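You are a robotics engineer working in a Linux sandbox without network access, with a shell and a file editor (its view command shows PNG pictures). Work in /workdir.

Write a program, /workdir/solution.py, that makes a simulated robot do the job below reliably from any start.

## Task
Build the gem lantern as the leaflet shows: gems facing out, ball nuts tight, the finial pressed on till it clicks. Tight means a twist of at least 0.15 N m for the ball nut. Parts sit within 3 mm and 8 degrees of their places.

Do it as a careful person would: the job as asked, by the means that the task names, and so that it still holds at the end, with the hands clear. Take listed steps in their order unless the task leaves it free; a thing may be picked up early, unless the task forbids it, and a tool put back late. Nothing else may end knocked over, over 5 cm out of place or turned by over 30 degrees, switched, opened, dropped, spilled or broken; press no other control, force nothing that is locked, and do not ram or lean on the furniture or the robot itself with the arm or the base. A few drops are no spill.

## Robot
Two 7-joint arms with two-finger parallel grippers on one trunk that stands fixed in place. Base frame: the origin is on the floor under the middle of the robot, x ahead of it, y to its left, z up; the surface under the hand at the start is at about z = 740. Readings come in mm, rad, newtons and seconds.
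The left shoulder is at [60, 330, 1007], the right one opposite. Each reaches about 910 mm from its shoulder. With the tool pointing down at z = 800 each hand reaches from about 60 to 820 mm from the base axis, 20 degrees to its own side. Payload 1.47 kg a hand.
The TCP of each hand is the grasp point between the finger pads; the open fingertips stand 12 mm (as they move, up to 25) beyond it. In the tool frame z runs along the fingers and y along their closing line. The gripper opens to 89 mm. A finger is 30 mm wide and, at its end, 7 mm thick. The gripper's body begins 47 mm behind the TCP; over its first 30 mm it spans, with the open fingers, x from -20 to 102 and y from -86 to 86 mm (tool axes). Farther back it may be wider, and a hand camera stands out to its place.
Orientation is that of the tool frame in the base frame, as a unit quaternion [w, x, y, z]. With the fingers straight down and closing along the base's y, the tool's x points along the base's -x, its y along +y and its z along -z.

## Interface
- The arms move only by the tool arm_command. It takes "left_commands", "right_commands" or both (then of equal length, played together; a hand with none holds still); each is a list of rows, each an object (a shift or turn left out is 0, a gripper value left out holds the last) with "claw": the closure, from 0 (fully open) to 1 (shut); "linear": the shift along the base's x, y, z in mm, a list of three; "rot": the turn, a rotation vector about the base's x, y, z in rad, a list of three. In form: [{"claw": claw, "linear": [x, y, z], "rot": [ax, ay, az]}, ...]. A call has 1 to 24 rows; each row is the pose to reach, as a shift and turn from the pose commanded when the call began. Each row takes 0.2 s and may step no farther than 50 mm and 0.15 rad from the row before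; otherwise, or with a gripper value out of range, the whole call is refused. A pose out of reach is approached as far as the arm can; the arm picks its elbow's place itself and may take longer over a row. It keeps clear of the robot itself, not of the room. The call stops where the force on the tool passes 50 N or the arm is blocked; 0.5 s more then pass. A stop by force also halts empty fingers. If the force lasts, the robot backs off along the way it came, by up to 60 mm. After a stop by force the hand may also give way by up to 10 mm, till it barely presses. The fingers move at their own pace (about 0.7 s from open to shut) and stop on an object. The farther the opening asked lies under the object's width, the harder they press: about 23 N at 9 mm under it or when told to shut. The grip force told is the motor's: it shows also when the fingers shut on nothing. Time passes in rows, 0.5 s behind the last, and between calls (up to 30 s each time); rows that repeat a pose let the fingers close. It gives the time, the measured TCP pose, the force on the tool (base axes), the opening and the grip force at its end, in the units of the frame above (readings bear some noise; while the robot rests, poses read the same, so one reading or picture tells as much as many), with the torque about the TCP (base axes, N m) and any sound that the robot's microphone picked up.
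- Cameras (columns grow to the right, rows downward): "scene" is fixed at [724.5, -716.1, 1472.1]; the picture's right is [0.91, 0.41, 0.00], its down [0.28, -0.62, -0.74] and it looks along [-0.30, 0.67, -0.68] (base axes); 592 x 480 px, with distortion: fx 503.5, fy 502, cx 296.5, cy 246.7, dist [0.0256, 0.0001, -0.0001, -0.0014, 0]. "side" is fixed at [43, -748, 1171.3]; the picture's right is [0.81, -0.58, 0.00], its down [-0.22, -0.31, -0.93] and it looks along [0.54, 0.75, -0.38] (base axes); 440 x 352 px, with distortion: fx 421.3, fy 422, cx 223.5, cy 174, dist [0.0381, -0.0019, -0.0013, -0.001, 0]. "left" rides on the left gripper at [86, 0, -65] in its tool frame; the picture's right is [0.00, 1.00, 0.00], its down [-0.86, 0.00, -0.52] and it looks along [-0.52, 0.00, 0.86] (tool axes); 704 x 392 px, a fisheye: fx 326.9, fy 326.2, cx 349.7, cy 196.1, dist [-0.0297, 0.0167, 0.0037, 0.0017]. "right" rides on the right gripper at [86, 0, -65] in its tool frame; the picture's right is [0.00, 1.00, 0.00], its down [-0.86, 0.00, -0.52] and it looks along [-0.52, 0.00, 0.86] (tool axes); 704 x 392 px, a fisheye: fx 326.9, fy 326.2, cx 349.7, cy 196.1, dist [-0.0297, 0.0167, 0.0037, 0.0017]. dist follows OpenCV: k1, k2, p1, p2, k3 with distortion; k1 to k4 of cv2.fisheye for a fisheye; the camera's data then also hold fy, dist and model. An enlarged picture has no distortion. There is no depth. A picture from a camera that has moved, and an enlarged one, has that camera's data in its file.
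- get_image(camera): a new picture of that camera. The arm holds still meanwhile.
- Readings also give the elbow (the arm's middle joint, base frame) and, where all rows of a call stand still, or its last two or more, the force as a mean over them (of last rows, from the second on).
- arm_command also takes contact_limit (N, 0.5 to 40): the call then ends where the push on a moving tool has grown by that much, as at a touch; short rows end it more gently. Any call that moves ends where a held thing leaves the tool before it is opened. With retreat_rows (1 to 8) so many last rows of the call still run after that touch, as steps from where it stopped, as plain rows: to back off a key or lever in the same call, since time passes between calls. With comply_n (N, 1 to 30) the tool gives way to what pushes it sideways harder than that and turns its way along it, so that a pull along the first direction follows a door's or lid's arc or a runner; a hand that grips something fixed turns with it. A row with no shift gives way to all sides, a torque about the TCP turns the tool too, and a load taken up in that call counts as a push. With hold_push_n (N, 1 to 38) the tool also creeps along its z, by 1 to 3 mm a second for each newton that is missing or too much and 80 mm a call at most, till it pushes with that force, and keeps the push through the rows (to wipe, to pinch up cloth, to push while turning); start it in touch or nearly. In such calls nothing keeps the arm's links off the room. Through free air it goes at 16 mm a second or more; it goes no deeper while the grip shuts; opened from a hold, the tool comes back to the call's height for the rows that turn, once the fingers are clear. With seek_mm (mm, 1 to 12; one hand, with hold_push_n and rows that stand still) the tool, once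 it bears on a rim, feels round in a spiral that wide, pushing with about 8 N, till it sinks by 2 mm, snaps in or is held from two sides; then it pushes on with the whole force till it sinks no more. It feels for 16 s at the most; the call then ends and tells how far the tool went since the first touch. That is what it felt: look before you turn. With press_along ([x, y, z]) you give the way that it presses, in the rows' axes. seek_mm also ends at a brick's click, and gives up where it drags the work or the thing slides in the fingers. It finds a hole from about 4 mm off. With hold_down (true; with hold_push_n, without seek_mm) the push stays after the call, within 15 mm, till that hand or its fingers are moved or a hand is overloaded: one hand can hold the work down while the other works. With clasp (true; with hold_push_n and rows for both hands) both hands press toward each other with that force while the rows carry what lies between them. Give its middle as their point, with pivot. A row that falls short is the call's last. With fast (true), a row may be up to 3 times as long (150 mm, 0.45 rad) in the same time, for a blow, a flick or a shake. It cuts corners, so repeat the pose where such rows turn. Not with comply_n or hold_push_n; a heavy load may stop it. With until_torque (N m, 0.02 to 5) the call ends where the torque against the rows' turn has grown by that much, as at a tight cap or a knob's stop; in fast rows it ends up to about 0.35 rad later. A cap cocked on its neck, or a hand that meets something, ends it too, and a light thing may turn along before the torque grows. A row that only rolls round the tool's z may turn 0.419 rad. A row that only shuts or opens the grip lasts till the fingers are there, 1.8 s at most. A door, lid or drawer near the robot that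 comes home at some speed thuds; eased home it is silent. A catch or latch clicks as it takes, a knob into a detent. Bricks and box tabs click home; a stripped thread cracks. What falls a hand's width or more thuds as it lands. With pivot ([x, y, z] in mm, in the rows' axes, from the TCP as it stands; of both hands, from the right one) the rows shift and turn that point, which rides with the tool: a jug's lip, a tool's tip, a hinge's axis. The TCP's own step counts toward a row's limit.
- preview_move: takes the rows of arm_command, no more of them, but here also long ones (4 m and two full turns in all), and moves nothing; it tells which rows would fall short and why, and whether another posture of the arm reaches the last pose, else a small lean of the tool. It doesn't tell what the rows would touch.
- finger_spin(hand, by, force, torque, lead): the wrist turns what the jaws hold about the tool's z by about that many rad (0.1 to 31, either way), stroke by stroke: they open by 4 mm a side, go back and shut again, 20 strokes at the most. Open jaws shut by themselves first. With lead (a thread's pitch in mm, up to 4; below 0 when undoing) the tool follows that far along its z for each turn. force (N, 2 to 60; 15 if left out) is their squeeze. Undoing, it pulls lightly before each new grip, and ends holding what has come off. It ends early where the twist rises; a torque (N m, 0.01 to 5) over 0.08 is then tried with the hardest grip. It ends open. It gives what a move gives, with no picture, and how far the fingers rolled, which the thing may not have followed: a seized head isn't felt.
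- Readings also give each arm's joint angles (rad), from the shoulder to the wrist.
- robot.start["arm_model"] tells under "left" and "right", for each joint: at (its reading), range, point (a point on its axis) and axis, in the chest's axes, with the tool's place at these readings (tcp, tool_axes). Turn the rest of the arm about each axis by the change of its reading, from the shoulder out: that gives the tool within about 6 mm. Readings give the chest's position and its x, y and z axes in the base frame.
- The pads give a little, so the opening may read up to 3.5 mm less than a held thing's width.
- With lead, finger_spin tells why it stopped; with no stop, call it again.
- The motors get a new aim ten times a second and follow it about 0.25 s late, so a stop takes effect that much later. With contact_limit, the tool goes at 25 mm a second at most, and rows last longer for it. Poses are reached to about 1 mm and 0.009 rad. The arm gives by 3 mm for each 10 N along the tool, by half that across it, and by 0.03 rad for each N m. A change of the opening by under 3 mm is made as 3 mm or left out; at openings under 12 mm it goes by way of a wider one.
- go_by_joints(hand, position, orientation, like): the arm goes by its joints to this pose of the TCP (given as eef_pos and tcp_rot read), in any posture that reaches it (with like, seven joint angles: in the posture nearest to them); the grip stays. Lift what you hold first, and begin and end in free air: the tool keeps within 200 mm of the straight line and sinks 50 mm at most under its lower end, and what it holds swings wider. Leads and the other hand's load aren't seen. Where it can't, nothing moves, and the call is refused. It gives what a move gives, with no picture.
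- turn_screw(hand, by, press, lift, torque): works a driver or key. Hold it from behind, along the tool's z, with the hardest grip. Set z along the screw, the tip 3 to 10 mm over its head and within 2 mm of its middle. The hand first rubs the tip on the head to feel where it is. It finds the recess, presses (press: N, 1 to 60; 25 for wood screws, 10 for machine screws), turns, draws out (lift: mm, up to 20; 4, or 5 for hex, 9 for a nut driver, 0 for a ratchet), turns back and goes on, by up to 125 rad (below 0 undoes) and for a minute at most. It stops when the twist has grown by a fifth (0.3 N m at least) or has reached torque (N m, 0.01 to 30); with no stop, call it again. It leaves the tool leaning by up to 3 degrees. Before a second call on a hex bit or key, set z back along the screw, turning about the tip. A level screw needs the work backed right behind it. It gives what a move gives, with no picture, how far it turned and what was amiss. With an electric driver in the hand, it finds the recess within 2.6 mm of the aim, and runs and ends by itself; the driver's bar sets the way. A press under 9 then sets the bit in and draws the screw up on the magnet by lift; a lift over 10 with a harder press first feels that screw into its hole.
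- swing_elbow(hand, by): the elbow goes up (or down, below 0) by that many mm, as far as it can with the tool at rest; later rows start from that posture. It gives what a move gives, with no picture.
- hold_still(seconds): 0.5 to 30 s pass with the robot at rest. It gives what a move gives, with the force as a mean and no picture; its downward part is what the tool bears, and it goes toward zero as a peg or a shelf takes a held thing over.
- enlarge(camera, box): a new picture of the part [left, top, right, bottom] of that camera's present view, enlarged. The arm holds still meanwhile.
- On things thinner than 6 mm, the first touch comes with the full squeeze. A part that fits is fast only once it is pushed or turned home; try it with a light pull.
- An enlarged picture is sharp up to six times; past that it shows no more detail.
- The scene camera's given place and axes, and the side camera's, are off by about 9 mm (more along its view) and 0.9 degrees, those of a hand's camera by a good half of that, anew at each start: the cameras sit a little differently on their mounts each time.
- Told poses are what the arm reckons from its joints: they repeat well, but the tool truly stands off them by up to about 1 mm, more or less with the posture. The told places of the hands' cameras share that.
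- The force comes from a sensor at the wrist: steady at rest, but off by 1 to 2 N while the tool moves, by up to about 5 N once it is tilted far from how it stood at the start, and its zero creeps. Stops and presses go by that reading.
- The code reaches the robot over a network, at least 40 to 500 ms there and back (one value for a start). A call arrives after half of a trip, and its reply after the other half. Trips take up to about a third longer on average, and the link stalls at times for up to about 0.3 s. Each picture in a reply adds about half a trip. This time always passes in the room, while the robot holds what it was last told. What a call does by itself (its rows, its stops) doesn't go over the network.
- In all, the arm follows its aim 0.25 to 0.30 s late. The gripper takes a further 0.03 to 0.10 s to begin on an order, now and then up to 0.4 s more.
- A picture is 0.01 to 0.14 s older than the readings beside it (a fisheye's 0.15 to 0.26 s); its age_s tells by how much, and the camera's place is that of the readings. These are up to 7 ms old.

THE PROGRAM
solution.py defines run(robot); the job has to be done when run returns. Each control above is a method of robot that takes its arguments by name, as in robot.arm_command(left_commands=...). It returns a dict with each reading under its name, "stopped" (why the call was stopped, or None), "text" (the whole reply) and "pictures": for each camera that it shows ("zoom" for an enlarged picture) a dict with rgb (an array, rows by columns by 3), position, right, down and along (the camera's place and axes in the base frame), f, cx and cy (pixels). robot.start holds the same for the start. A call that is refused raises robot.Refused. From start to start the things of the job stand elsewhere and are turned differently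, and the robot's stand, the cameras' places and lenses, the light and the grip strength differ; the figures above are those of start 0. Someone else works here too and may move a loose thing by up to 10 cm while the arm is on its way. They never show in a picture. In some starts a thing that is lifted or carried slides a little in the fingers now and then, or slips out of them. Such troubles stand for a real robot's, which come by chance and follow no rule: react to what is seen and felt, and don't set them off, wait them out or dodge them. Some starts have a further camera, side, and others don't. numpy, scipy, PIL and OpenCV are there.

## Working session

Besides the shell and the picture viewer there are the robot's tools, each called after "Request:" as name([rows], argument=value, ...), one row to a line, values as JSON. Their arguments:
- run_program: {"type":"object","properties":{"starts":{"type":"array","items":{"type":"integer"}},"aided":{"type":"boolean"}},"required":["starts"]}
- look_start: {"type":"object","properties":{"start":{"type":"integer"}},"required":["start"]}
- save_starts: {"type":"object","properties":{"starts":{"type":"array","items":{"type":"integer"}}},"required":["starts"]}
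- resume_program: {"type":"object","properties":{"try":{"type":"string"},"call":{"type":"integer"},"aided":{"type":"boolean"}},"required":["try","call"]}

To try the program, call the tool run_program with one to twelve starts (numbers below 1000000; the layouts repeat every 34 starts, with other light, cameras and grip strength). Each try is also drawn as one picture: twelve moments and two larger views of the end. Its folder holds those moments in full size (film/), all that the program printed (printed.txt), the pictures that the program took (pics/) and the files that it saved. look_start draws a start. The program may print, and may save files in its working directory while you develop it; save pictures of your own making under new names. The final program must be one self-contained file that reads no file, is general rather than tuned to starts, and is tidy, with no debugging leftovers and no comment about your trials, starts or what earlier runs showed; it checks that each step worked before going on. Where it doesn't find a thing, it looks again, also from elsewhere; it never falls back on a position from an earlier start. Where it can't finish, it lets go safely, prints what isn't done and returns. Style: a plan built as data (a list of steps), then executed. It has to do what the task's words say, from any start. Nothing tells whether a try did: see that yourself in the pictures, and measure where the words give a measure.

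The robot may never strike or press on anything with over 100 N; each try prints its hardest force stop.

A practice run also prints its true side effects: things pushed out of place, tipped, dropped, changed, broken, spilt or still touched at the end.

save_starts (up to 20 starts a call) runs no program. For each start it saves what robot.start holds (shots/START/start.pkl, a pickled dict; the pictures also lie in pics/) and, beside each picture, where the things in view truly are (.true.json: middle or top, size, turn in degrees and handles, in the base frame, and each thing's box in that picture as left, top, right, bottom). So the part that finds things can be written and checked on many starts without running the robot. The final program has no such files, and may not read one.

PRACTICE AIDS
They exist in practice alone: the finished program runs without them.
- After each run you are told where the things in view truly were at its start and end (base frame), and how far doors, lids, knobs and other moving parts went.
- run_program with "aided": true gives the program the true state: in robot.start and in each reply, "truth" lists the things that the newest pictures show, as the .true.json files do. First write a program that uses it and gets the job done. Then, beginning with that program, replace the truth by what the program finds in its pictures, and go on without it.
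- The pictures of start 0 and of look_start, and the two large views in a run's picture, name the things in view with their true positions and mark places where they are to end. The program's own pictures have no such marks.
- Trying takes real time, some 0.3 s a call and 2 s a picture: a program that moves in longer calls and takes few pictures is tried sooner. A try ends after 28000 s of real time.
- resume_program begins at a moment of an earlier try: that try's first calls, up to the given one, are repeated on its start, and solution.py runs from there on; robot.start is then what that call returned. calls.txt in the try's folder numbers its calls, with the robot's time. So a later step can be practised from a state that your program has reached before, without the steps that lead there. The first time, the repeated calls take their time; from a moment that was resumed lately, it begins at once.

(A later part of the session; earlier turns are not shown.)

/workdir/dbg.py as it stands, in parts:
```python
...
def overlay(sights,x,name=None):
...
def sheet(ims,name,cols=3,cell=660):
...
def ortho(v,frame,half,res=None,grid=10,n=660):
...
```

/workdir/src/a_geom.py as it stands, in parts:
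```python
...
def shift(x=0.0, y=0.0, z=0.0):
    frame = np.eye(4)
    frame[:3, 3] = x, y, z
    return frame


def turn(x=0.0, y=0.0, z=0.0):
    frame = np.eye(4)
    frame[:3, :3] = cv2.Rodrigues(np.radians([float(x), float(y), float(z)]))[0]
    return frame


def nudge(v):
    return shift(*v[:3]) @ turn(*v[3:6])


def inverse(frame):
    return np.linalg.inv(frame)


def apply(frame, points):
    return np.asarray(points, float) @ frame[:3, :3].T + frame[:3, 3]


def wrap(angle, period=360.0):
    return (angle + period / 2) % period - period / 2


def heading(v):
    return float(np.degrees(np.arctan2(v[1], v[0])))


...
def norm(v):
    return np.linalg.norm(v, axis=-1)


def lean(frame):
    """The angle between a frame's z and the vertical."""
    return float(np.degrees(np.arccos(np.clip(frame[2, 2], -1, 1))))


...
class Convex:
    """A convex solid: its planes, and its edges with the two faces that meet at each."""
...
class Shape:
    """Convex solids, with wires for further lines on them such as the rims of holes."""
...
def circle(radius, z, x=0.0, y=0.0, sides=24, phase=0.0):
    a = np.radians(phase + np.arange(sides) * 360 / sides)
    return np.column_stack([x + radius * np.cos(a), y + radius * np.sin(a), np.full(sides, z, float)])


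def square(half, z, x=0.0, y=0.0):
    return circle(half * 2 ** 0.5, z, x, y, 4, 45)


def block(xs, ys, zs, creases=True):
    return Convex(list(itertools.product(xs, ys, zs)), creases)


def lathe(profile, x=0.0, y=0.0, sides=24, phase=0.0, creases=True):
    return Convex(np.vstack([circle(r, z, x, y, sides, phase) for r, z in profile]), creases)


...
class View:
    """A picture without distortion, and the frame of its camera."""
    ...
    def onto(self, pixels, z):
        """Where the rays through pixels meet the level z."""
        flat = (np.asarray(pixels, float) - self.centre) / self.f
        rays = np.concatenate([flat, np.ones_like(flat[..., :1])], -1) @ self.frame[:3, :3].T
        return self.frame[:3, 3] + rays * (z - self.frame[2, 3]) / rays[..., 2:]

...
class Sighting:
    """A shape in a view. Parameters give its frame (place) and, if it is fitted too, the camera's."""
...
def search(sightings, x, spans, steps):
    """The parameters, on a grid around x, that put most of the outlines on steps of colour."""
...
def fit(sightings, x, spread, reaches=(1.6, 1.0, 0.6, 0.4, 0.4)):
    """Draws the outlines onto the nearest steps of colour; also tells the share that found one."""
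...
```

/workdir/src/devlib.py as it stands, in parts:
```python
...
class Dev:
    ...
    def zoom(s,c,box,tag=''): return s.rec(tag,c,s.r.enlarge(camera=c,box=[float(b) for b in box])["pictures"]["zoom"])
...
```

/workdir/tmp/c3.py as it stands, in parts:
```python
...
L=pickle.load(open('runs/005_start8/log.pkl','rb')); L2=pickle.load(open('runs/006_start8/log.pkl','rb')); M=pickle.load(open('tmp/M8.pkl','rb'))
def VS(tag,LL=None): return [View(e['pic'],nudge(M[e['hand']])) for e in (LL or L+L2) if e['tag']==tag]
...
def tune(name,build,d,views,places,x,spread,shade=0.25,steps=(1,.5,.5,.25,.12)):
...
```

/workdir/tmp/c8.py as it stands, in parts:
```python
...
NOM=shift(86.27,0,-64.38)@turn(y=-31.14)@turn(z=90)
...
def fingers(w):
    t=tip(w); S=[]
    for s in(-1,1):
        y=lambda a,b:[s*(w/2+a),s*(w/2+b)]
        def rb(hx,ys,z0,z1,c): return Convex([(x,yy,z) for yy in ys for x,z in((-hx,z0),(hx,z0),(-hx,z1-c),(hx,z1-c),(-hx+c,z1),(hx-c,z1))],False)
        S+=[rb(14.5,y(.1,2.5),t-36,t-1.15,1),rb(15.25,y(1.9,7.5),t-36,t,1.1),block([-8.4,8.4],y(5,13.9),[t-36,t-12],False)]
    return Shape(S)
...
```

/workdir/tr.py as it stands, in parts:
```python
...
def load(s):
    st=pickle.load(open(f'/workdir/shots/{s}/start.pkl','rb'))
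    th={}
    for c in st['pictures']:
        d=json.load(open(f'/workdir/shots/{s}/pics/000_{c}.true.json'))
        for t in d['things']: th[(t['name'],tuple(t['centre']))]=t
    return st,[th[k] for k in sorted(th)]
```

View /workdir/tmp/a.png

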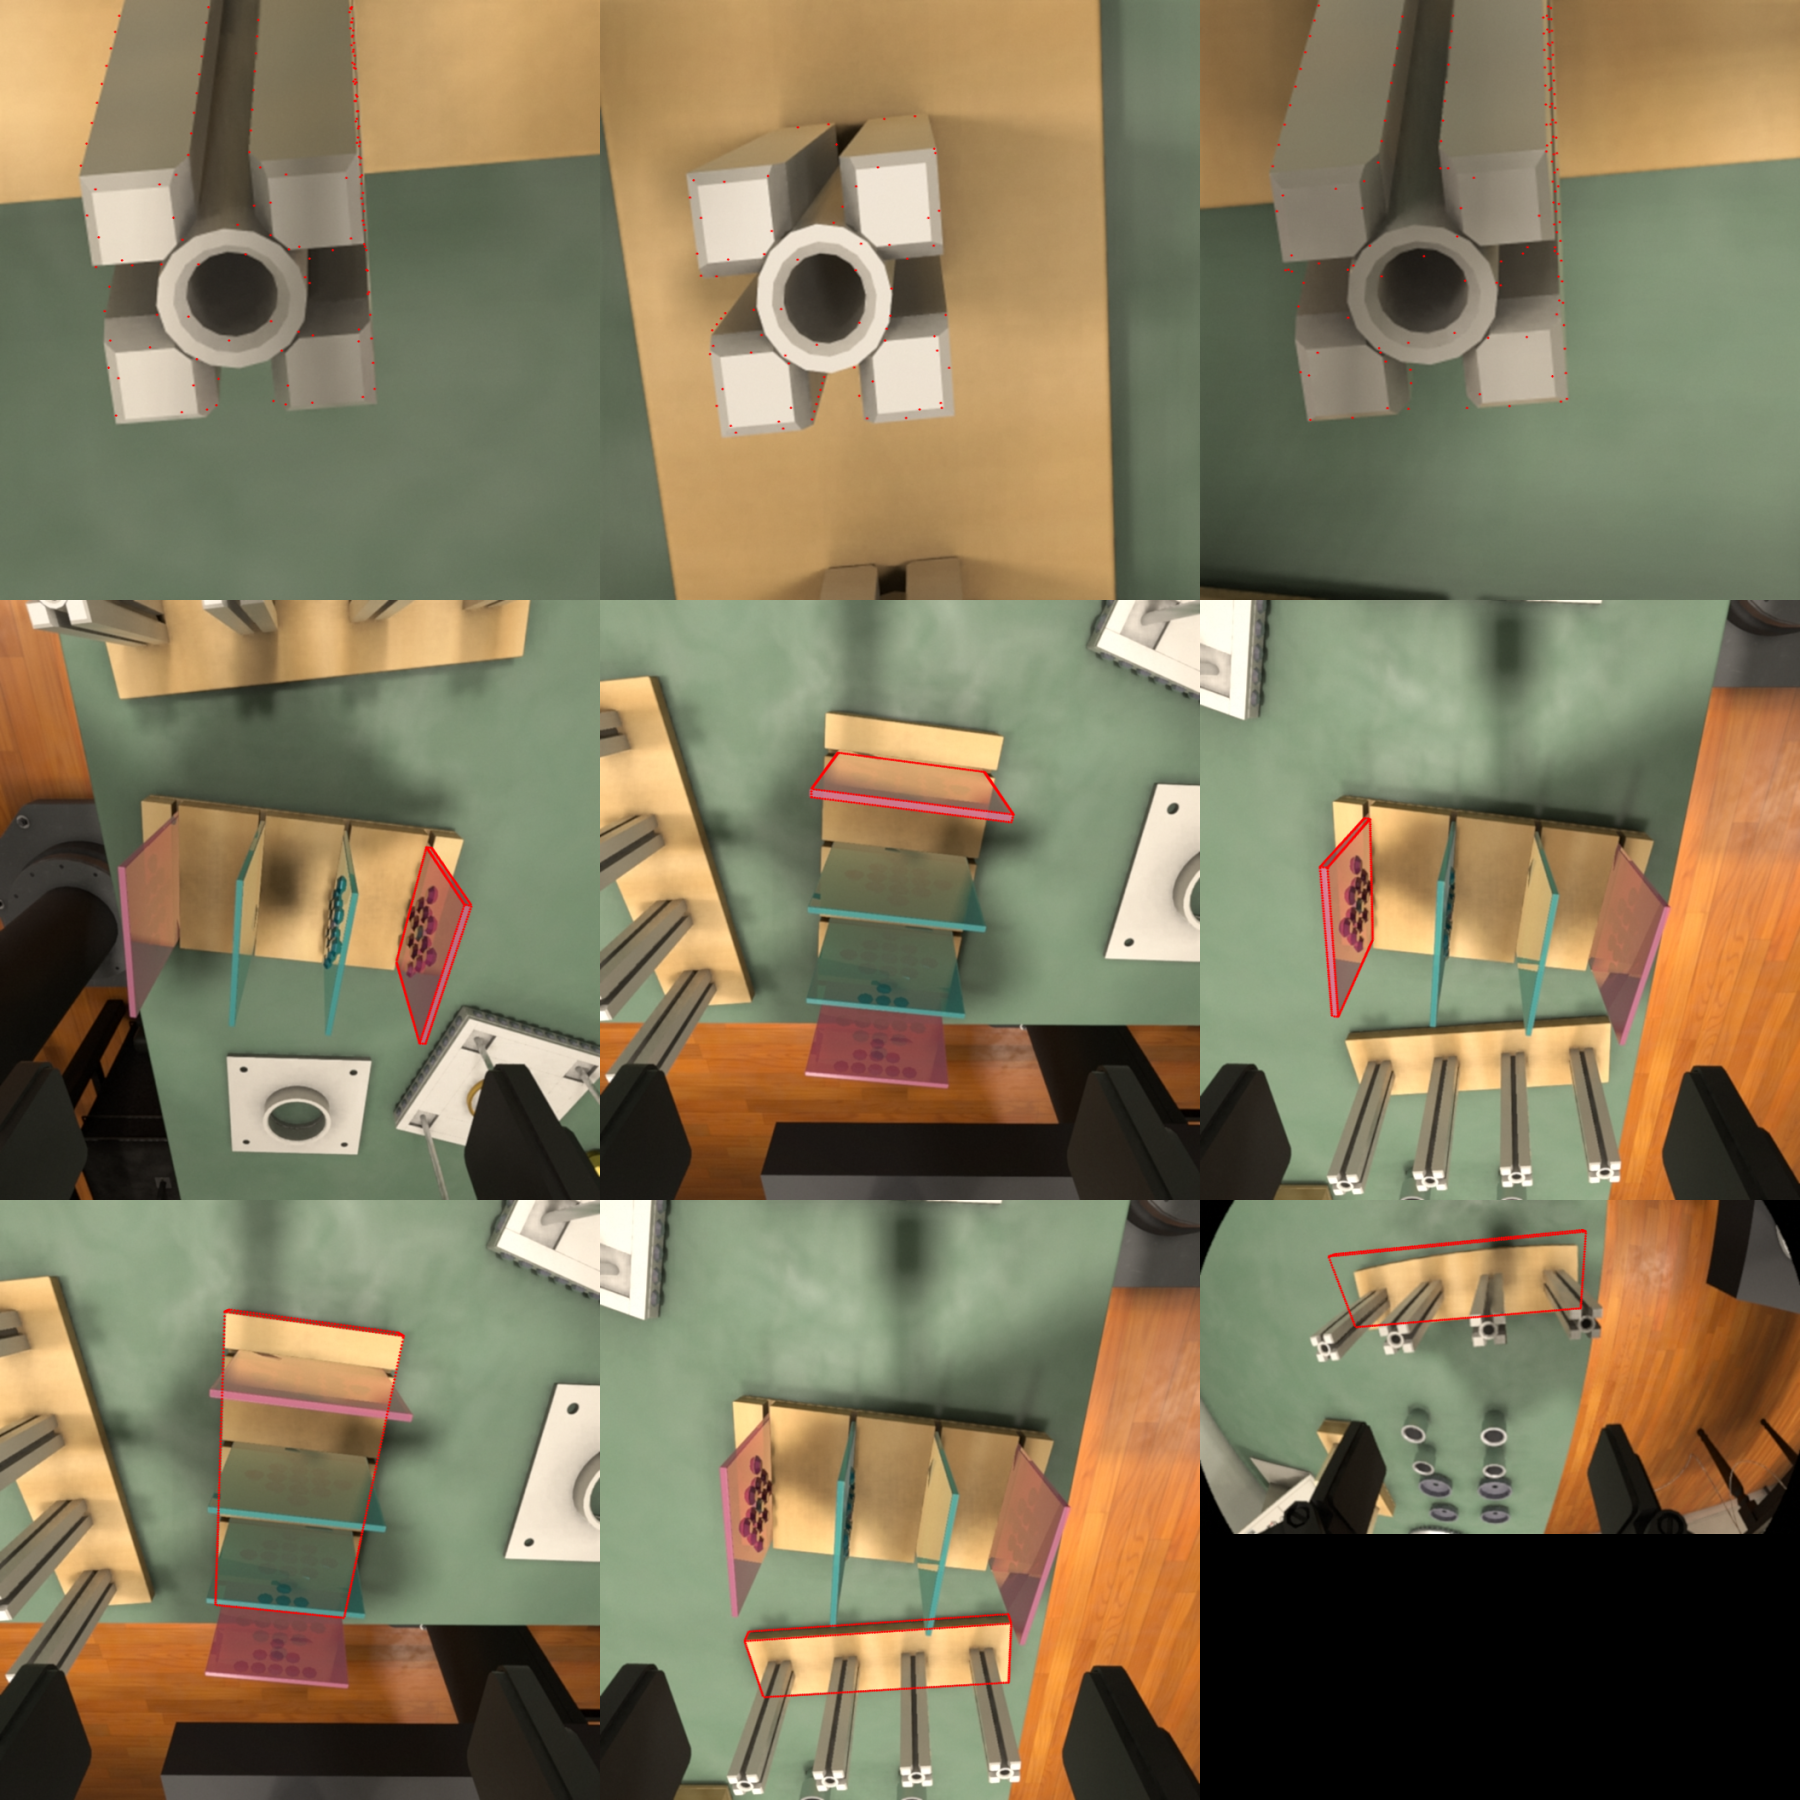

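```bash
cd /workdir
cat tmp/c1.py; cat > tmp/d3.py <<'E'
import sys; sys.path[:0]=['/workdir','/workdir/src','/workdir/tmp']
from c3 import *
sheet([L[i]['pic']['rgb'][...,::-1] for i in (8,10,12,17,53,44)],'tmp/a.png',3,600)
E
python3 tmp/d3.py
```

```text
import sys; sys.path[:0]=['/workdir','/workdir/src']
from a_geom import *; import a_geom
from dbg import *
import pickle
np.set_printoptions(precision=3,suppress=True,linewidth=160)
L=pickle.load(open('runs/005_start8/log.pkl','rb'))
def sq(h): return Shape([block([-h,h],[-h,h],[-0.2,0])])
def sc(s): return np.diag([1+s/57,1+s/57,1,1])
M={}
for po in (0.5,):
 a_geom.PIXEL_ORIGIN=po
 for hand in('left','right'):
    S=[]
    for e in L:
        if e['hand']==hand and e['tag']=='top':
            v=View(e['pic']); S.append(Sighting(v,sq(57),lambda x:shift(*x[6:9])@turn(z=x[9])@sc(x[14]),camera=lambda x,v=v:v.told@nudge(x),shade=0.5))
        if e['hand']==hand and e['tag']=='base':
            v=View(e['pic']); S.append(Sighting(v,sq(57),lambda x:shift(*x[10:13])@turn(z=x[13])@sc(x[15]),camera=lambda x,v=v:v.told@nudge(x),shade=0.5))
    x=np.array([0,0,0,0,0,0,466,127,744,-2,626,157,758,71.,0,0])
    x,sh=fit(S,x,[5,5,5,1,1,1,5,5,5,5,5,5,5,5,.01,3],reaches=(8,8,6,5,4,3,2,2,1.5,1,1,.6,.4,.4))
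    print(hand,x,sh); M[hand]=x
    for s in S:
        o=6 if s.place(x)[0,3]<500 else 10
        y,sh=fit([s],x,[1e-4]*o+[5]*4+[1e-4]*(12-o)); print('  ',y[o:o+4],round(sh,2))
pickle.dump(M,open('tmp/M8.pkl','wb'))
x=M['left']
V=lambda i:View(L[i]['pic'],nudge(M[L[i]['hand']]))
B=shift(*x[10:13])@turn(z=x[13]); T=shift(*x[6:9])@turn(z=x[9])
sheet([ortho(V(9),B,62,n=900,grid=5),ortho(V(18),T,62,n=900,grid=5)],'tmp/a.png',2,900)
```

View /workdir/tmp/a.png

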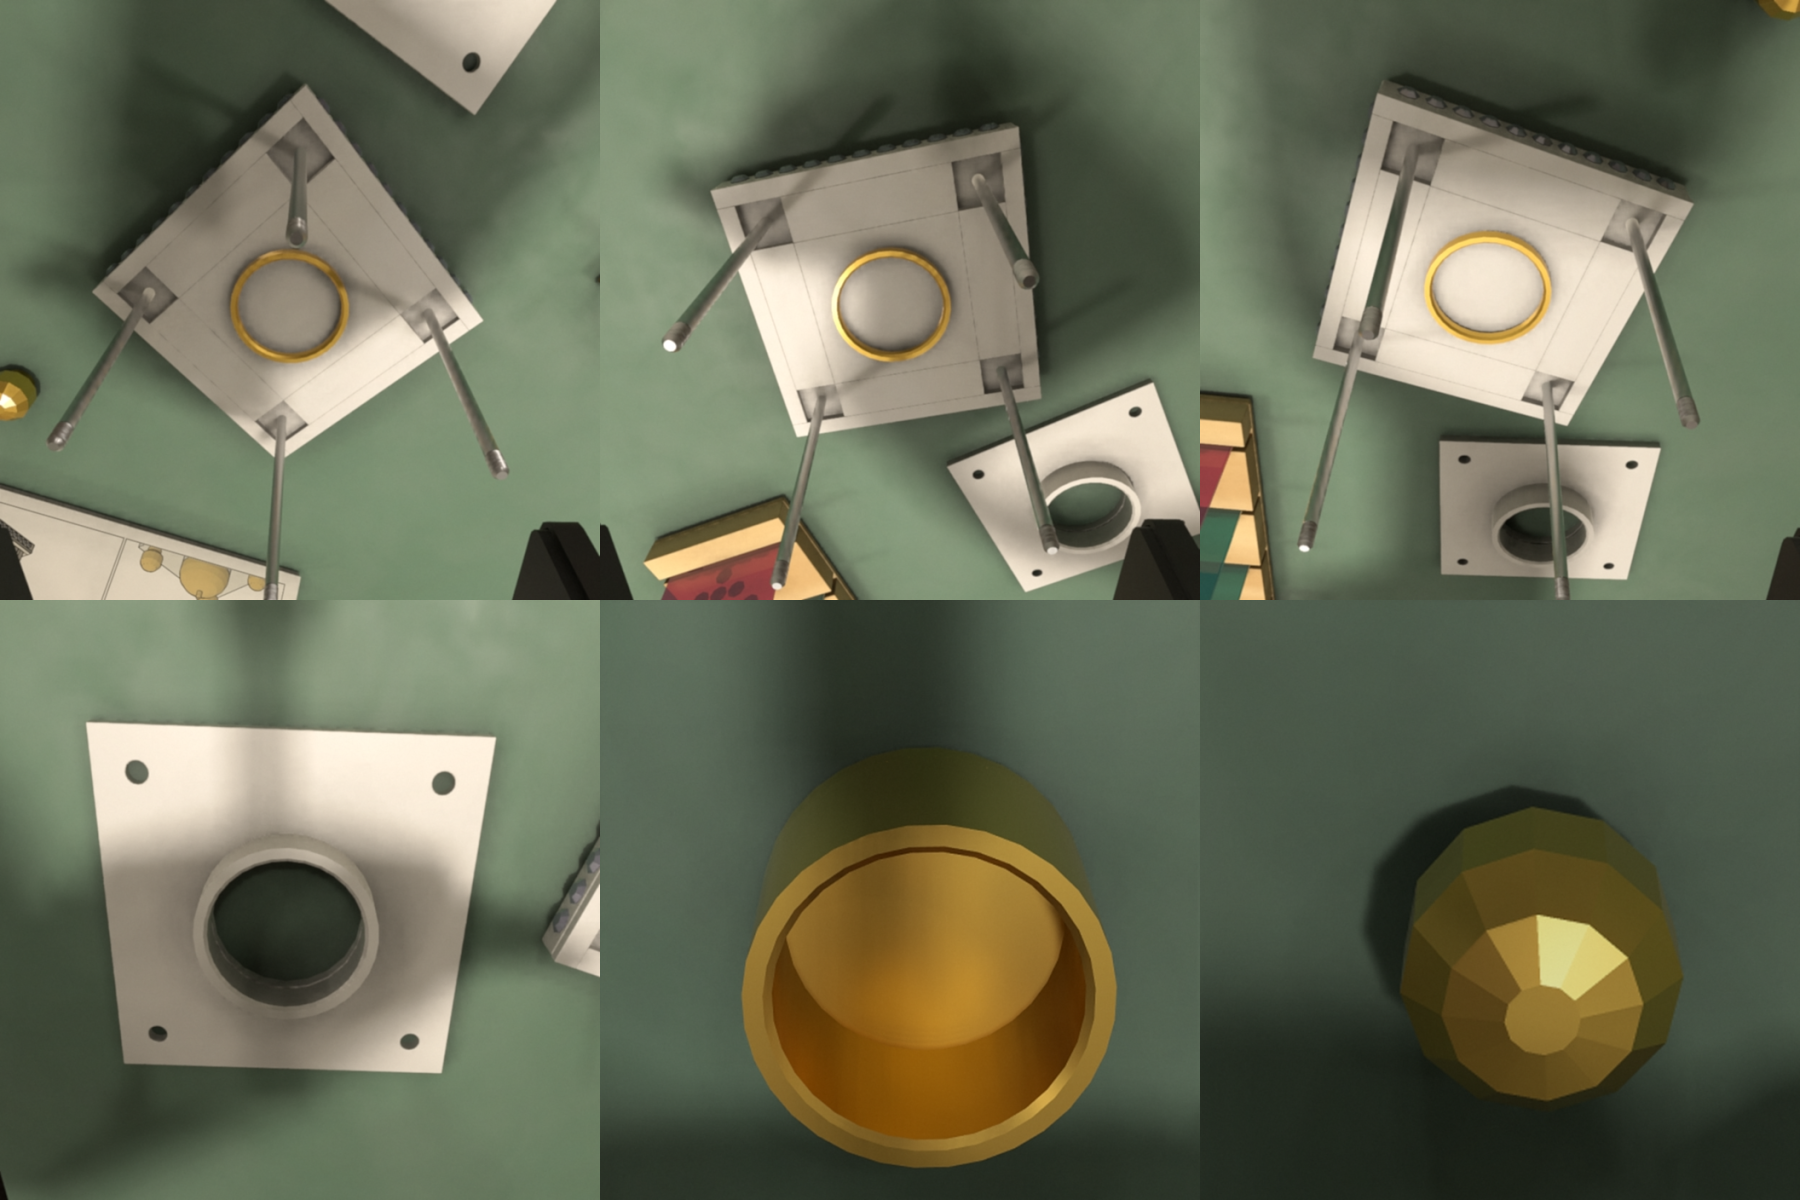

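```bash
cd /workdir && cat > tmp/d4.py <<'E'
import sys; sys.path[:0]=['/workdir','/workdir/src','/workdir/tmp']
from c3 import *
P=lambda x:shift(*x[:3])@turn(z=x[3])
C=[(a,b) for a in(-44,44) for b in(-44,44)]
def base(d):
    return Shape([block([-d[0],d[0]],[-d[0],d[0]],[0,18])]+[lathe([(d[1],18),(d[1],d[2]-1),(1.5,d[2])],a,b,12,creases=False) for a,b in C],
      [square(d[3],18,a,b) for a,b in C]+[circle(d[4],d[5]),circle(d[6],d[5])])
v=VS('base'); ims=tune('base',base,[57,2.5,128,9.5,23.3,22,25.7],v,[P]*len(v),[626,157,740,71],[3,3,3,3],shade=.5,steps=(.5,.25,.12))[:2]
def top(d):
    return Shape([block([-d[0],d[0]],[-d[0],d[0]],[0,d[1]]),lathe([(d[2],d[1]),(d[2],d[3])])],[circle(3.3,d[1],a,b,12) for a,b in C]+[circle(d[4],d[3])])
v=VS('top'); ims+=tune('top',top,[57,5,28,19,24.5],v,[P]*len(v),[466,127,740,-2],[3,3,3,3],shade=.5,steps=(.5,.25,.12))[:1]
# leaflet
E=pickle.load(open('runs/009_start41/log.pkl','rb'))
from c8 import NOM,fingers
V=[]
for h in('left','right'):
    F=[Sighting(View(e['pic']),fingers(e['st'][h+'_gripper_width']),lambda x:np.eye(4),camera=lambda x:NOM@nudge(x),shade=1) for e in E if e['hand']==h and e['tag']=='fing']
    x,s=fit(F,np.zeros(6),[4,4,4,.6,.6,.6],reaches=(6,5,4,3,2,1.6,1,.6,.4,.4,.3)); print(h,x,s)
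    V+=[View(e['pic'],nudge(x)) for e in E if e['hand']==h and e['tag']=='survey']
def tri(obs):
    A=np.zeros((3,3));b=np.zeros(3)
    for i,(u,w) in obs:
        v=V[i]; p=v.onto(np.array([u,w])*704/500,0); o=v.frame[:3,3]; d=(p-o)/norm(p-o); Q=np.eye(3)-np.outer(d,d); A+=Q;b+=Q@o
    return np.linalg.solve(A,b)
print(tri([(0,(258,186)),(1,(245,339))]),tri([(4,(187,98)),(5,(186,297)),(3,(362,95))]))
BL=tri([(0,(258,186)),(1,(245,339))])
for z in(960,980,1000,1020): print(V[1].onto(np.array([192,234])*704/500,z))
sheet(ims,'tmp/a.png',3,600)
E
python3 tmp/d4.py
```

```text
base [ 58.5    2.25 128.5    9.5   23.42  23.11  25.7 ] [626.36 156.4  740.02  70.42] 0.56
top [57.    5.   28.13 18.87 23.88] [466.09 126.97 739.35  -2.6 ] 0.81
left [-2.33  1.1   3.59  0.19  1.7  -0.94] 0.4883720930232558
right [ 0.5   2.01  2.27 -0.22 -1.66 -0.69] 0.5145833333333333
[552.48 395.35 752.22] [595.72  -9.05 761.35]
[701.53 431.65 960.  ]
[700.95 428.04 980.  ]
[ 700.37  424.43 1000.  ]
[ 699.78  420.82 1020.  ]
```

```bash
cd /workdir && cat > tmp/d5.py <<'E'
import sys; sys.path[:0]=['/workdir','/workdir/src','/workdir/tmp']
from c3 import *
from c8 import NOM,fingers
import time
ims=[];MM={}
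for s in (41,49,55,56,57,63,64,67):
  E=pickle.load(open(f'runs/009_start{s}/log.pkl','rb'))
  for h in('left','right'):
    t=time.time()
    F=[Sighting(View(e['pic']),fingers(e['st'][h+'_gripper_width']),lambda x:np.eye(4),camera=lambda x:NOM@nudge(x),shade=1) for e in E if e['hand']==h and e['tag']=='fing']
    x=search(F,np.zeros(6),[12,12,12,0,0,0],[1,1,2,1,1,1]); x0=x
    x,sh=fit(F,x,[4,4,4,.5,.5,.5],reaches=(2,1.6,1,.6,.4,.4,.3)); print(s,h,x0[:3],x,round(sh,2),round(time.time()-t,1)); MM[s,h]=x
    if s==41: ims+=overlay(F,x)
pickle.dump(MM,open('tmp/M9.pkl','wb'))
sheet(ims,'tmp/a.png',4,500)
E
python3 tmp/d5.py
```

```text
41 left [ 2.  4. 12.] [ 2.42  3.47 11.24  0.1  -0.19  0.09] 0.8 0.7
41 right [-3.  6.  6.] [-2.34  5.94  6.31 -0.   -0.3   0.15] 0.82 0.7
49 left [ 2.  1. -2.] [ 1.06  0.87 -2.77 -0.17  0.52 -0.05] 0.79 0.7
49 right [5. 6. 2.] [5.06 6.41 1.39 0.01 0.19 0.02] 0.82 0.7
55 left [-1.  3.  0.] [-1.16  2.31  0.56 -0.16 -0.04  0.19] 0.8 0.7
55 right [-6. -2. -6.] [-5.96 -2.46 -6.03 -0.   -0.22 -0.3 ] 0.81 0.7
56 left [ 1. -2. -2.] [ 0.63 -1.87 -3.03  0.14  0.33 -0.18] 0.77 0.7
56 right [-2. -4.  8.] [-2.17 -3.74  8.43  0.01  0.19 -0.12] 0.79 0.7
57 left [ 1. -1. -2.] [ 1.65 -0.91 -2.9   0.04 -0.24  0.01] 0.84 0.7
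57 right [-2. -1.  0.] [-1.61 -1.25 -0.09  0.03 -0.17  0.14] 0.79 0.7
63 left [ -4.  -5. -12.] [ -4.04  -4.7  -11.17   0.02  -0.12  -0.16] 0.83 0.7
63 right [ 3. -3.  4.] [ 3.13 -2.76  3.01  0.04  0.01  0.57] 0.79 0.7
64 left [-4.  4.  2.] [-4.99  4.38  1.18  0.09  0.48  0.1 ] 0.84 0.7
64 right [-1.  2. 10.] [-0.86  1.48  9.64  0.09  0.2   0.01] 0.8 0.7
67 left [ -4.   0. -10.] [-3.6   0.2  -9.91  0.12  0.04  0.11] 0.83 0.7
67 right [1. 0. 2.] [ 0.74  0.39  1.86 -0.02  0.29  0.46] 0.83 0.7
```

```bash
cd /workdir && cat > tmp/d6.py <<'E'
import sys; sys.path[:0]=['/workdir','/workdir/src','/workdir/tmp']
from c3 import *
MM=pickle.load(open('tmp/M9.pkl','rb'))
def SV(s):
    E=pickle.load(open(f'runs/009_start{s}/log.pkl','rb'))
    return [View(e['pic'],nudge(MM[s,e['hand']])) for e in E if e['tag']=='survey'],E[0]['th']
if __name__=='__main__':
  V,th=SV(41)
  def tri(obs):
    A=np.zeros((3,3));b=np.zeros(3)
    for i,(u,w) in obs:
        v=V[i]; p=v.onto(np.array([u,w])*704/500,0); o=v.frame[:3,3]; d=(p-o)/norm(p-o); Q=np.eye(3)-np.outer(d,d); A+=Q;b+=Q@o
    return np.linalg.solve(A,b)
  a,b=tri([(0,(258,186)),(1,(245,339))]),tri([(4,(187,98)),(5,(186,297)),(3,(362,95))]); print(a,b,norm(a-b))
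  yaw=heading(a-b)-90; c=(a+b)/2
  lf=lambda d:Shape([block([0,.5],[-d[0],d[0]],[0,d[1]])])
  P=lambda x:shift(*x[:3])@turn(z=x[3])@turn(y=x[4])
  best=None
  for t in(20,25,30,35):
    for H in(240,260,280,300,320):
      S=[Sighting(v,lf([norm(a-b)/2,H]),P,shade=.5) for v in V[:6]]
      x,sh=fit(S,[*c,yaw,t],[5,5,5,3,3],reaches=(10,6,4,2,1))
      if not best or sh>best[0]: best=(sh,x,H)
  print(best)
  sheet(tune('leaf',lf,[norm(a-b)/2,best[2]],V[:6],[P]*6,best[1],[5,5,5,3,3],shade=.5,steps=(4,4,2,1,1,.5)),'tmp/a.png',3,500)
E
python3 tmp/d6.py
```

```text
[547.06 401.28 745.27] [592.62 -13.2  746.21] 416.9797080920272
(np.float64(0.7090301003344481), array([569.04, 194.2 , 745.76,   6.51,  29.67]), 320)
leaf [209.99 323.5 ] [568.98 194.97 745.59   6.44  29.93] 0.96
```

View /workdir/tmp/a.png

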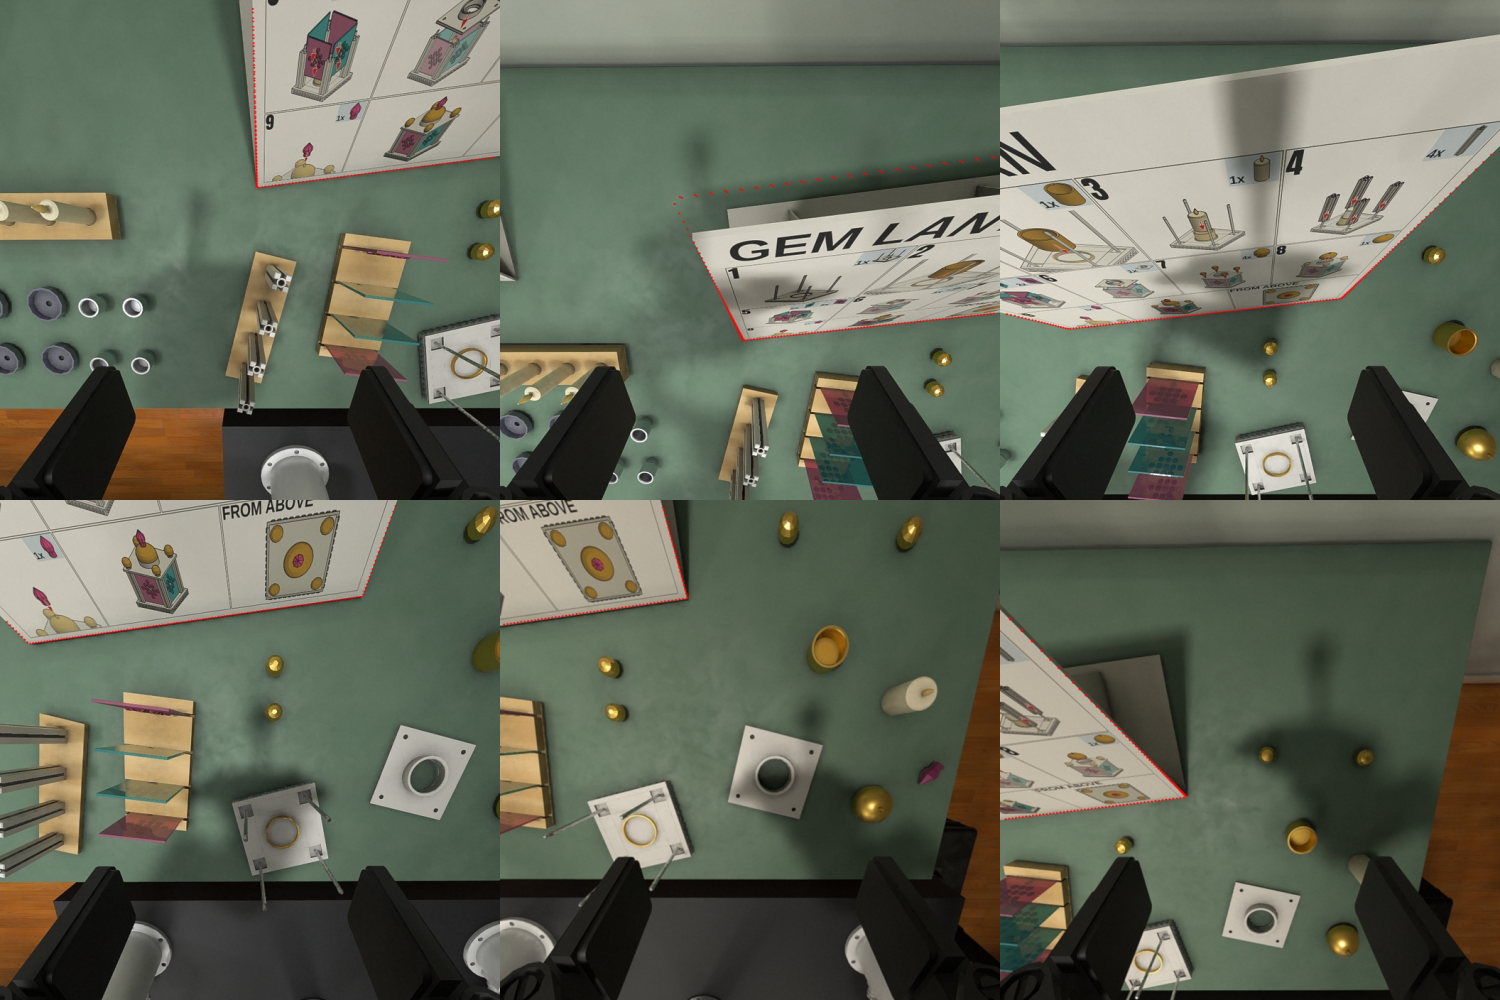

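```bash
cd /workdir; grep -n enlarge runs/009_start41/calls.txt | head -4; grep -n enlarge runs/005_start8/calls.txt | sed -n '9,12p;21,24p'; python3 - <<'E'
import json,glob,pickle,numpy as np,cv2
for f in sorted(glob.glob('/workdir/runs/009_start41/pics/*zoom.json'))[:4]+['/workdir/runs/009_start41/pics/000_left.json']:
    d=json.load(open(f)); print({k:v for k,v in d.items() if k not in('position','right','down','along')})
for f in sorted(glob.glob('/workdir/runs/005_start8/pics/*zoom.json'))[8:12]:
    d=json.load(open(f)); print(f[-14:],{k:v for k,v in d.items() if k not in('position','right','down','along')})
E
head -12 runs/009_start41/calls.txt | cut -c1-200
```

```text
5:5 9.4 s enlarge
8:8 13.2 s enlarge
10:10 15.6 s enlarge
12:12 17.2 s enlarge
23:23 27.4 s enlarge
25:25 30.6 s enlarge
27:27 33.1 s enlarge
29:29 36.1 s enlarge
48:48 63.4 s enlarge
49:49 63.9 s enlarge
52:52 66.4 s enlarge
54:54 70.1 s enlarge
{'f': 350.2, 'cx': 346.5, 'cy': 443.3, 'age_s': 0.187}
{'f': 350.2, 'cx': 346.5, 'cy': 443.3, 'age_s': 0.213}
{'f': 771.7, 'cx': 351.9, 'cy': 88.2, 'age_s': 0.196}
{'f': 454.4, 'cx': 351.9, 'cy': 236.1, 'age_s': 0.197}
{'f': 326.9, 'cx': 349.7, 'cy': 196.1, 'fy': 326.2, 'dist': [-0.0297, 0.0167, 0.0037, 0.0017], 'model': 'fisheye', 'age_s': 0.185}
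/027_zoom.json {'f': 843.6, 'cx': 348.1, 'cy': 431.9, 'age_s': 0.225}
/030_zoom.json {'f': 767.9, 'cx': 357.7, 'cy': 423.1, 'age_s': 0.214}
/032_zoom.json {'f': 682.7, 'cx': 348.8, 'cy': 458.6, 'age_s': 0.236}
/035_zoom.json {'f': 680.1, 'cx': 353.8, 'cy': 460.0, 'age_s': 0.205}
1 2.3 s arm_command
2 6.9 s arm_command
3 8.2 s arm_command
4 9.3 s hold_still
5 9.4 s enlarge
6 12.0 s arm_command
7 13.2 s hold_still
8 13.2 s enlarge
9 15.5 s arm_command
10 15.6 s enlarge
11 17.1 s arm_command
12 17.2 s enlarge
```

```bash
cd /workdir && cat > src/c_hand.py <<'E'


# ---------------------------------------------------------------- hands

DOWN = turn(y=180)
CAMERA = shift(86.27, 0, -64.38) @ turn(y=-31.14) @ turn(z=90)
FULL_OPENING = 88.8


class Trouble(Exception):
    """A step did not go as it should."""


def tool_frame(position, yaw, pitch=0.0):
    """At yaw 0 the camera is on the robot's side; pitch raises the camera."""
    return shift(*position) @ turn(z=yaw) @ turn(y=pitch) @ DOWN


def fingertip(opening):
    """How far the fingertips stand beyond the TCP."""
    return float(np.sqrt(55 ** 2 - (opening / 2 - 9.035) ** 2) - 30.04)


def fingers(opening):
    tip, solids = fingertip(opening), []
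    for side in (-1, 1):
        for half, inner, outer, end in ((14.5, 0.1, 2.5, tip - 1.15), (15.25, 1.9, 7.5, tip), (8.4, 5, 13.9, tip - 12)):
            rim = ((half, tip - 36), (half, end - 1), (half - 1, end))
            solids.append(Convex([(way * x, side * (opening / 2 + y), z)
                                  for way in (-1, 1) for x, z in rim for y in (inner, outer)], creases=False))
    return Shape(solids)


class Hand:
    """One arm, with its gripper and camera."""

    def __init__(self, robot, name, readings):
        self.robot, self.name, self.readings = robot, name, readings
        model = readings["arm_model"][name]
        self.shoulder = np.add(readings["chest position"], model["point"][1])
        self.side = np.sign(self.shoulder[1])
        self.roll_sense = -np.sign(np.dot(model["axis"][6], model["tool_axes"][2]))
        self.lens = readings["pictures"][name]
        self.mount = np.eye(4)

    def call(self, control, **arguments):
        reply = getattr(self.robot, control)(**arguments)
        self.readings.update(reply)
        return reply

    def command(self, rows, **options):
        return self.call("arm_command", **{self.name + "_commands": rows}, **options)

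    @property
    def pose(self):
        frame = shift(*self.readings[self.name + "_eef_pos"])
        frame[:3, :3] = Rotation.from_quat(np.roll(self.readings[self.name + "_tcp_rot"], -1)).as_matrix()
        return frame

    @property
    def opening(self):
        return self.readings[self.name + "_gripper_width"]

    @property
    def force(self):
        return np.array(self.readings[self.name + "_ft_force"])

    def winding(self, frame, near=180.0):
        """The tool's yaw from the arm's heading. The wrist cannot turn through 0 or 360."""
        swing = self.swing(frame)
        yaw = heading(-(turn(*-swing) @ frame)[:3, 0])
        return near + wrap(yaw - heading(frame[:3, 3] - self.shoulder) - near)

    @staticmethod
    def swing(frame):
        axis = np.cross([0, 0, -1], frame[:3, 2])[:2]
        return axis / max(norm(axis), 1e-9) * (180 - lean(frame))

    def reach_left(self, frame):
        """How far the arm is from being stretched or folded up with the tool at this frame."""
        arm = apply(inverse(frame), self.shoulder) + [0, 0, 247]
        span = np.hypot(norm(arm[:2]) - 76, arm[2])
        return min(648 - span, span - 150)

    def stations(self, goals):
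        """The present pose and the goals as rows of position, swing and unwound yaw."""
        roll = 180 + self.roll_sense * np.degrees(self.readings[self.name + "_joint angles"][6])
        rows, near = [], roll
        for frame in [self.pose, *goals]:
            if not rows or norm(frame[:3, 0] - last[:3, 0]) > 0.3:
                winding = self.winding(frame, 180 if rows else roll)
            else:
                winding = self.winding(frame, near)
            rows.append([*frame[:3, 3], *self.swing(frame), winding + heading(frame[:3, 3] - self.shoulder)])
            last, near = frame, winding
        return np.array(rows)

    def path(self, goals, step=46.0):
        """Frames 0.2 s apart that lead through the goals, easing in and out of each."""
        frames, stations = [], self.stations(goals)
        for a, b in zip(stations, stations[1:]):
            count = int(1.5 * max(norm(b[:3] - a[:3]) / step, norm(b[3:] - a[3:]) / 7.5)) + 1
            for t in np.arange(1, count + 1) / count:
                s = a + (b - a) * t * t * (3 - 2 * t)
                frames.append(shift(*s[:3]) @ turn(*s[3:5]) @ turn(z=s[5]) @ DOWN)
        return frames

    def rows(self, frames, origin):
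        return [{"linear": (f[:3, 3] - origin[:3, 3]).tolist(),
                 "rot": Rotation.from_matrix(f[:3, :3] @ origin[:3, :3].T).as_rotvec().tolist()} for f in frames]

    def move(self, *goals, step=46.0):
        frames, origin = self.path(goals, step), self.pose
        for k in range(0, len(frames), 22):
            reply = self.command(self.rows(frames[k:k + 22], origin))
            origin = frames[k:k + 22][-1]
            miss = norm(self.pose[:3, 3] - origin[:3, 3]) + 200 * norm(self.pose[:3, 0] - origin[:3, 0])
            if reply["stopped"] or miss > 15:
                raise Trouble(f"the {self.name} arm stopped short: {reply['stopped'] or 'out of reach'}")

    def feel(self, way, limit, step):
        """Goes along a straight way until the push has grown by limit; tells whether it did."""
        count = int(norm(way) / step) + 1
        for k in range(0, count, 24):
            rows = [{"linear": (np.asarray(way) * (i + 1) / count).tolist()} for i in range(min(24, count - k))]
            if self.command(rows, contact_limit=limit)["stopped"]:
                return True
        return False

    def open_to(self, opening):
        self.command([{"claw": float(np.clip(1 - opening / FULL_OPENING, 0, 1))}])

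    def settle(self):
        self.call("hold_still", seconds=0.5)

    def look(self, points):
        """An enlarged picture that takes in the points, as far as the camera sees them."""
        seen = apply(inverse(self.pose @ CAMERA @ self.mount), points)
        angle = np.arctan2(norm(seen[:, :2]), seen[:, 2])
        angle *= 1 + sum(k * angle ** (2 * i + 2) for i, k in enumerate(self.lens["dist"]))
        pixels = [self.lens["cx"], self.lens["cy"]] + seen[:, :2] * (self.lens["f"] * angle / norm(seen[:, :2]))[:, None]
        size = np.array(self.lens["rgb"].shape[1::-1])
        low = np.clip(pixels.min(0) - 6, [100, 0], size - [160, 60])
        high = np.clip(pixels.max(0) + 6, low + 60, size - [100, 0])
        picture = self.robot.enlarge(camera=self.name, box=[*low.tolist(), *high.tolist()])["pictures"]["zoom"]
        view = View(picture, self.mount)
        view.cover = [(fingers(self.opening), view.told @ inverse(CAMERA))]
        return view

    def calibrate(self):
        """Finds how the camera sits on its mount, from pictures of the fingers."""
        sightings = []
        for opening in (18, FULL_OPENING):
            self.open_to(opening)
            shape = fingers(self.opening)
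            view = self.look(apply(self.pose, np.vstack([1.25 * shape.corners, [0, 0, 45]])))
            sightings.append(Sighting(view, shape, lambda x: np.eye(4), camera=lambda x: CAMERA @ nudge(x), shade=1))
        x = search(sightings, np.zeros(6), [15, 15, 24, 0, 0, 0], [1, 1, 2, 1, 1, 1])
        x, share = fit(sightings, x, [4, 4, 4, 0.5, 0.5, 0.5], (2, 1.6, 1, 0.6, 0.4, 0.4, 0.3))
        if share < 0.62:
            raise Trouble(f"the {self.name} camera does not show its fingers clearly")
        self.mount = nudge(x)
        return share
E
cat > src/e7.py <<'E'
import pickle
def run(robot):
    rd=dict(robot.start); L=Hand(robot,'left',rd); R=Hand(robot,'right',rd); log=[]
    R.move(tool_frame([400,-330,1050],-90)); L.move(tool_frame([400,330,1050],90))
    print(L.calibrate(),R.calibrate(),L.mount[:3,3],R.mount[:3,3])
    R.move(tool_frame([420,-260,1090],-90,-55))
    for yaw,w in((90,88.8),(90,40),(90,10),(180,10),(180,88.8),(270,20)):
        L.move(tool_frame([420,130,1000],yaw)); L.open_to(w); L.settle()
        v=R.look(apply(L.pose,list(itertools.product([-110,110],[-110,110],[30,-200]))))
        log.append((v.rgb,v.f,v.centre,v.frame,L.pose,L.opening)); print(yaw,w,L.opening,rd['left_joint angles'])
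    print(rd['text'])
    pickle.dump(log,open('log.pkl','wb'))
E
cat src/a_geom.py src/c_hand.py src/e7.py > solution.py
```

```text
(no output)
```

Request:
run_program(starts=[57])

```text
start 57: the program ran to its end; ended at 59 s after 37 calls; force stops 0; side effects: none; picture: runs/010_start57/film.png
truly, at the start (base frame, mm): lantern base middle [645.0, 0.0, 804.0], turned -162.0 degrees; grooved post middle [590.0, 283.0, 802.0], turned -90.0 degrees; gem pane middle [523.0, 190.0, 793.0], turned -109.0 degrees; grooved post middle [641.0, 283.0, 802.0], turned -90.0 degrees; gem pane middle [569.0, 175.0, 793.0], turned -109.0 degrees; grooved post middle [693.0, 283.0, 802.0], turned -90.0 degrees; gem pane middle [660.0, 144.0, 793.0], turned -109.0 degrees; grooved post middle [745.0, 283.0, 802.0], turned -90.0 degrees; gem pane middle [614.0, 159.0, 793.0], turned -109.0 degrees; votive holder middle [662.0, -137.0, 756.0], turned 23.0 degrees; votive candle middle [717.0, -308.0, 779.0], turned -7.0 degrees; lantern top middle [499.0, -232.0, 749.0], turned -173.0 degrees; lantern dome middle [624.0, -322.0, 762.0], turned -39.0 degrees; ball nut middle [840.0, -430.0, 752.0], turned 159.0 degrees; ball nut middle [697.0, -221.0, 752.0], turned -157.0 degrees; ball nut middle [516.0, -358.0, 752.0], turned 127.0 degrees
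truly, at the end (base frame, mm): lantern base middle [645.0, 0.0, 804.0], turned -162.0 degrees; grooved post middle [590.0, 283.0, 802.0], turned -90.0 degrees; gem pane middle [523.0, 190.0, 793.0], turned -109.0 degrees; grooved post middle [641.0, 283.0, 802.0], turned -90.0 degrees; gem pane middle [569.0, 175.0, 793.0], turned -109.0 degrees; grooved post middle [693.0, 283.0, 802.0], turned -90.0 degrees; gem pane middle [660.0, 144.0, 793.0], turned -109.0 degrees; grooved post middle [745.0, 283.0, 802.0], turned -90.0 degrees; gem pane middle [614.0, 159.0, 793.0], turned -109.0 degrees; votive holder middle [662.0, -137.0, 756.0], turned 23.0 degrees; votive candle middle [717.0, -308.0, 779.0], turned -7.0 degrees; lantern top middle [499.0, -232.0, 749.0], turned -173.0 degrees; lantern dome middle [624.0, -322.0, 762.0], turned -39.0 degrees; ball nut middle [840.0, -430.0, 752.0], turned 159.0 degrees; ball nut middle [697.0, -221.0, 752.0], turned -157.0 degrees; ball nut middle [516.0, -358.0, 752.0], turned 127.0 degrees
0.7923387096774194 0.8104838709677419 [ 1.72692394 -1.12682537 -2.85428467] [-1.59372534 -1.04182314 -0.12583763]
90 88.8 88.4 [0.312, -0.218, 0.178, 2.173, 0.044, 1.18, -1.101]
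90 40 40.3 [0.312, -0.216, 0.18, 2.169, 0.038, 1.187, -1.096]
90 10 10.4 [0.312, -0.215, 0.175, 2.169, 0.051, 1.187, -1.107]
180 10 10.4 [0.164, -0.223, 0.314, 2.169, 0.077, 1.187, 0.447]
180 88.8 88.7 [0.166, -0.223, 0.312, 2.169, 0.077, 1.187, 0.438]
270 20 20.3 [0.002, -0.234, 0.461, 2.162, 0.112, 1.201, 1.984]
t: 58.5
left_eef_pos: [419.7, 130.5, 1000.4]
left_tcp_rot: [-0.004, 0.706, 0.708, -0.002]
left_ft_force: [0.0, 0.1, -0.2]
left_mean force: [-0.05, 0.03, -0.24]
left_torque: [-0.01, -0.01, 0.02]
left_gripper_width: 20.3
left_grasp_force: 0.1
left_joint angles: [0.002, -0.234, 0.461, 2.162, 0.112, 1.201, 1.984]
left_elbow: [38.0, 307.1, 1303.0]
right_eef_pos: [420.3, -259.6, 1090.2]
right_tcp_rot: [0.324, 0.628, 0.627, -0.327]
right_ft_force: [0.0, 1.7, -0.8]
right_mean force: [-0.05, 1.69, -0.73]
right_torque: [-0.24, -0.02, -0.02]
right_gripper_width: 88.7
right_grasp_force: 0.1
right_joint angles: [1.019, -0.047, -0.328, 1.925, -0.738, 1.904, -0.883]
right_elbow: [93.0, -308.2, 1301.9]
chest position: [-0.2, 0.2, 1006.9]
chest axes: [[1.0, 0.0, 0.0], [0.0, 1.0, 0.0], [0.0, 0.0, 1.0]]
```

```bash
cd /workdir && cat > tmp/d7.py <<'E'
import sys; sys.path[:0]=['/workdir','/workdir/src']
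from a_geom import *; from dbg import *; import pickle
L=pickle.load(open('runs/010_start57/log.pkl','rb')); ims=[]
for i,(rgb,f,c,fr,T,w) in enumerate(L):
    v=View.__new__(View); v.rgb=np.clip(255*(rgb/255.)**.6,0,255).astype(np.uint8);v.f=f;v.centre=c;v.frame=fr
    F=T@shift(z=-80)@(turn(x=-90) if i in(3,4) else turn(z=90)@turn(x=-90))
    ims.append(ortho(v,F,120,grid=20,n=640))
sheet(ims,'tmp/a.png',3,640)
E
python3 tmp/d7.py
```

```text
(no output)
```

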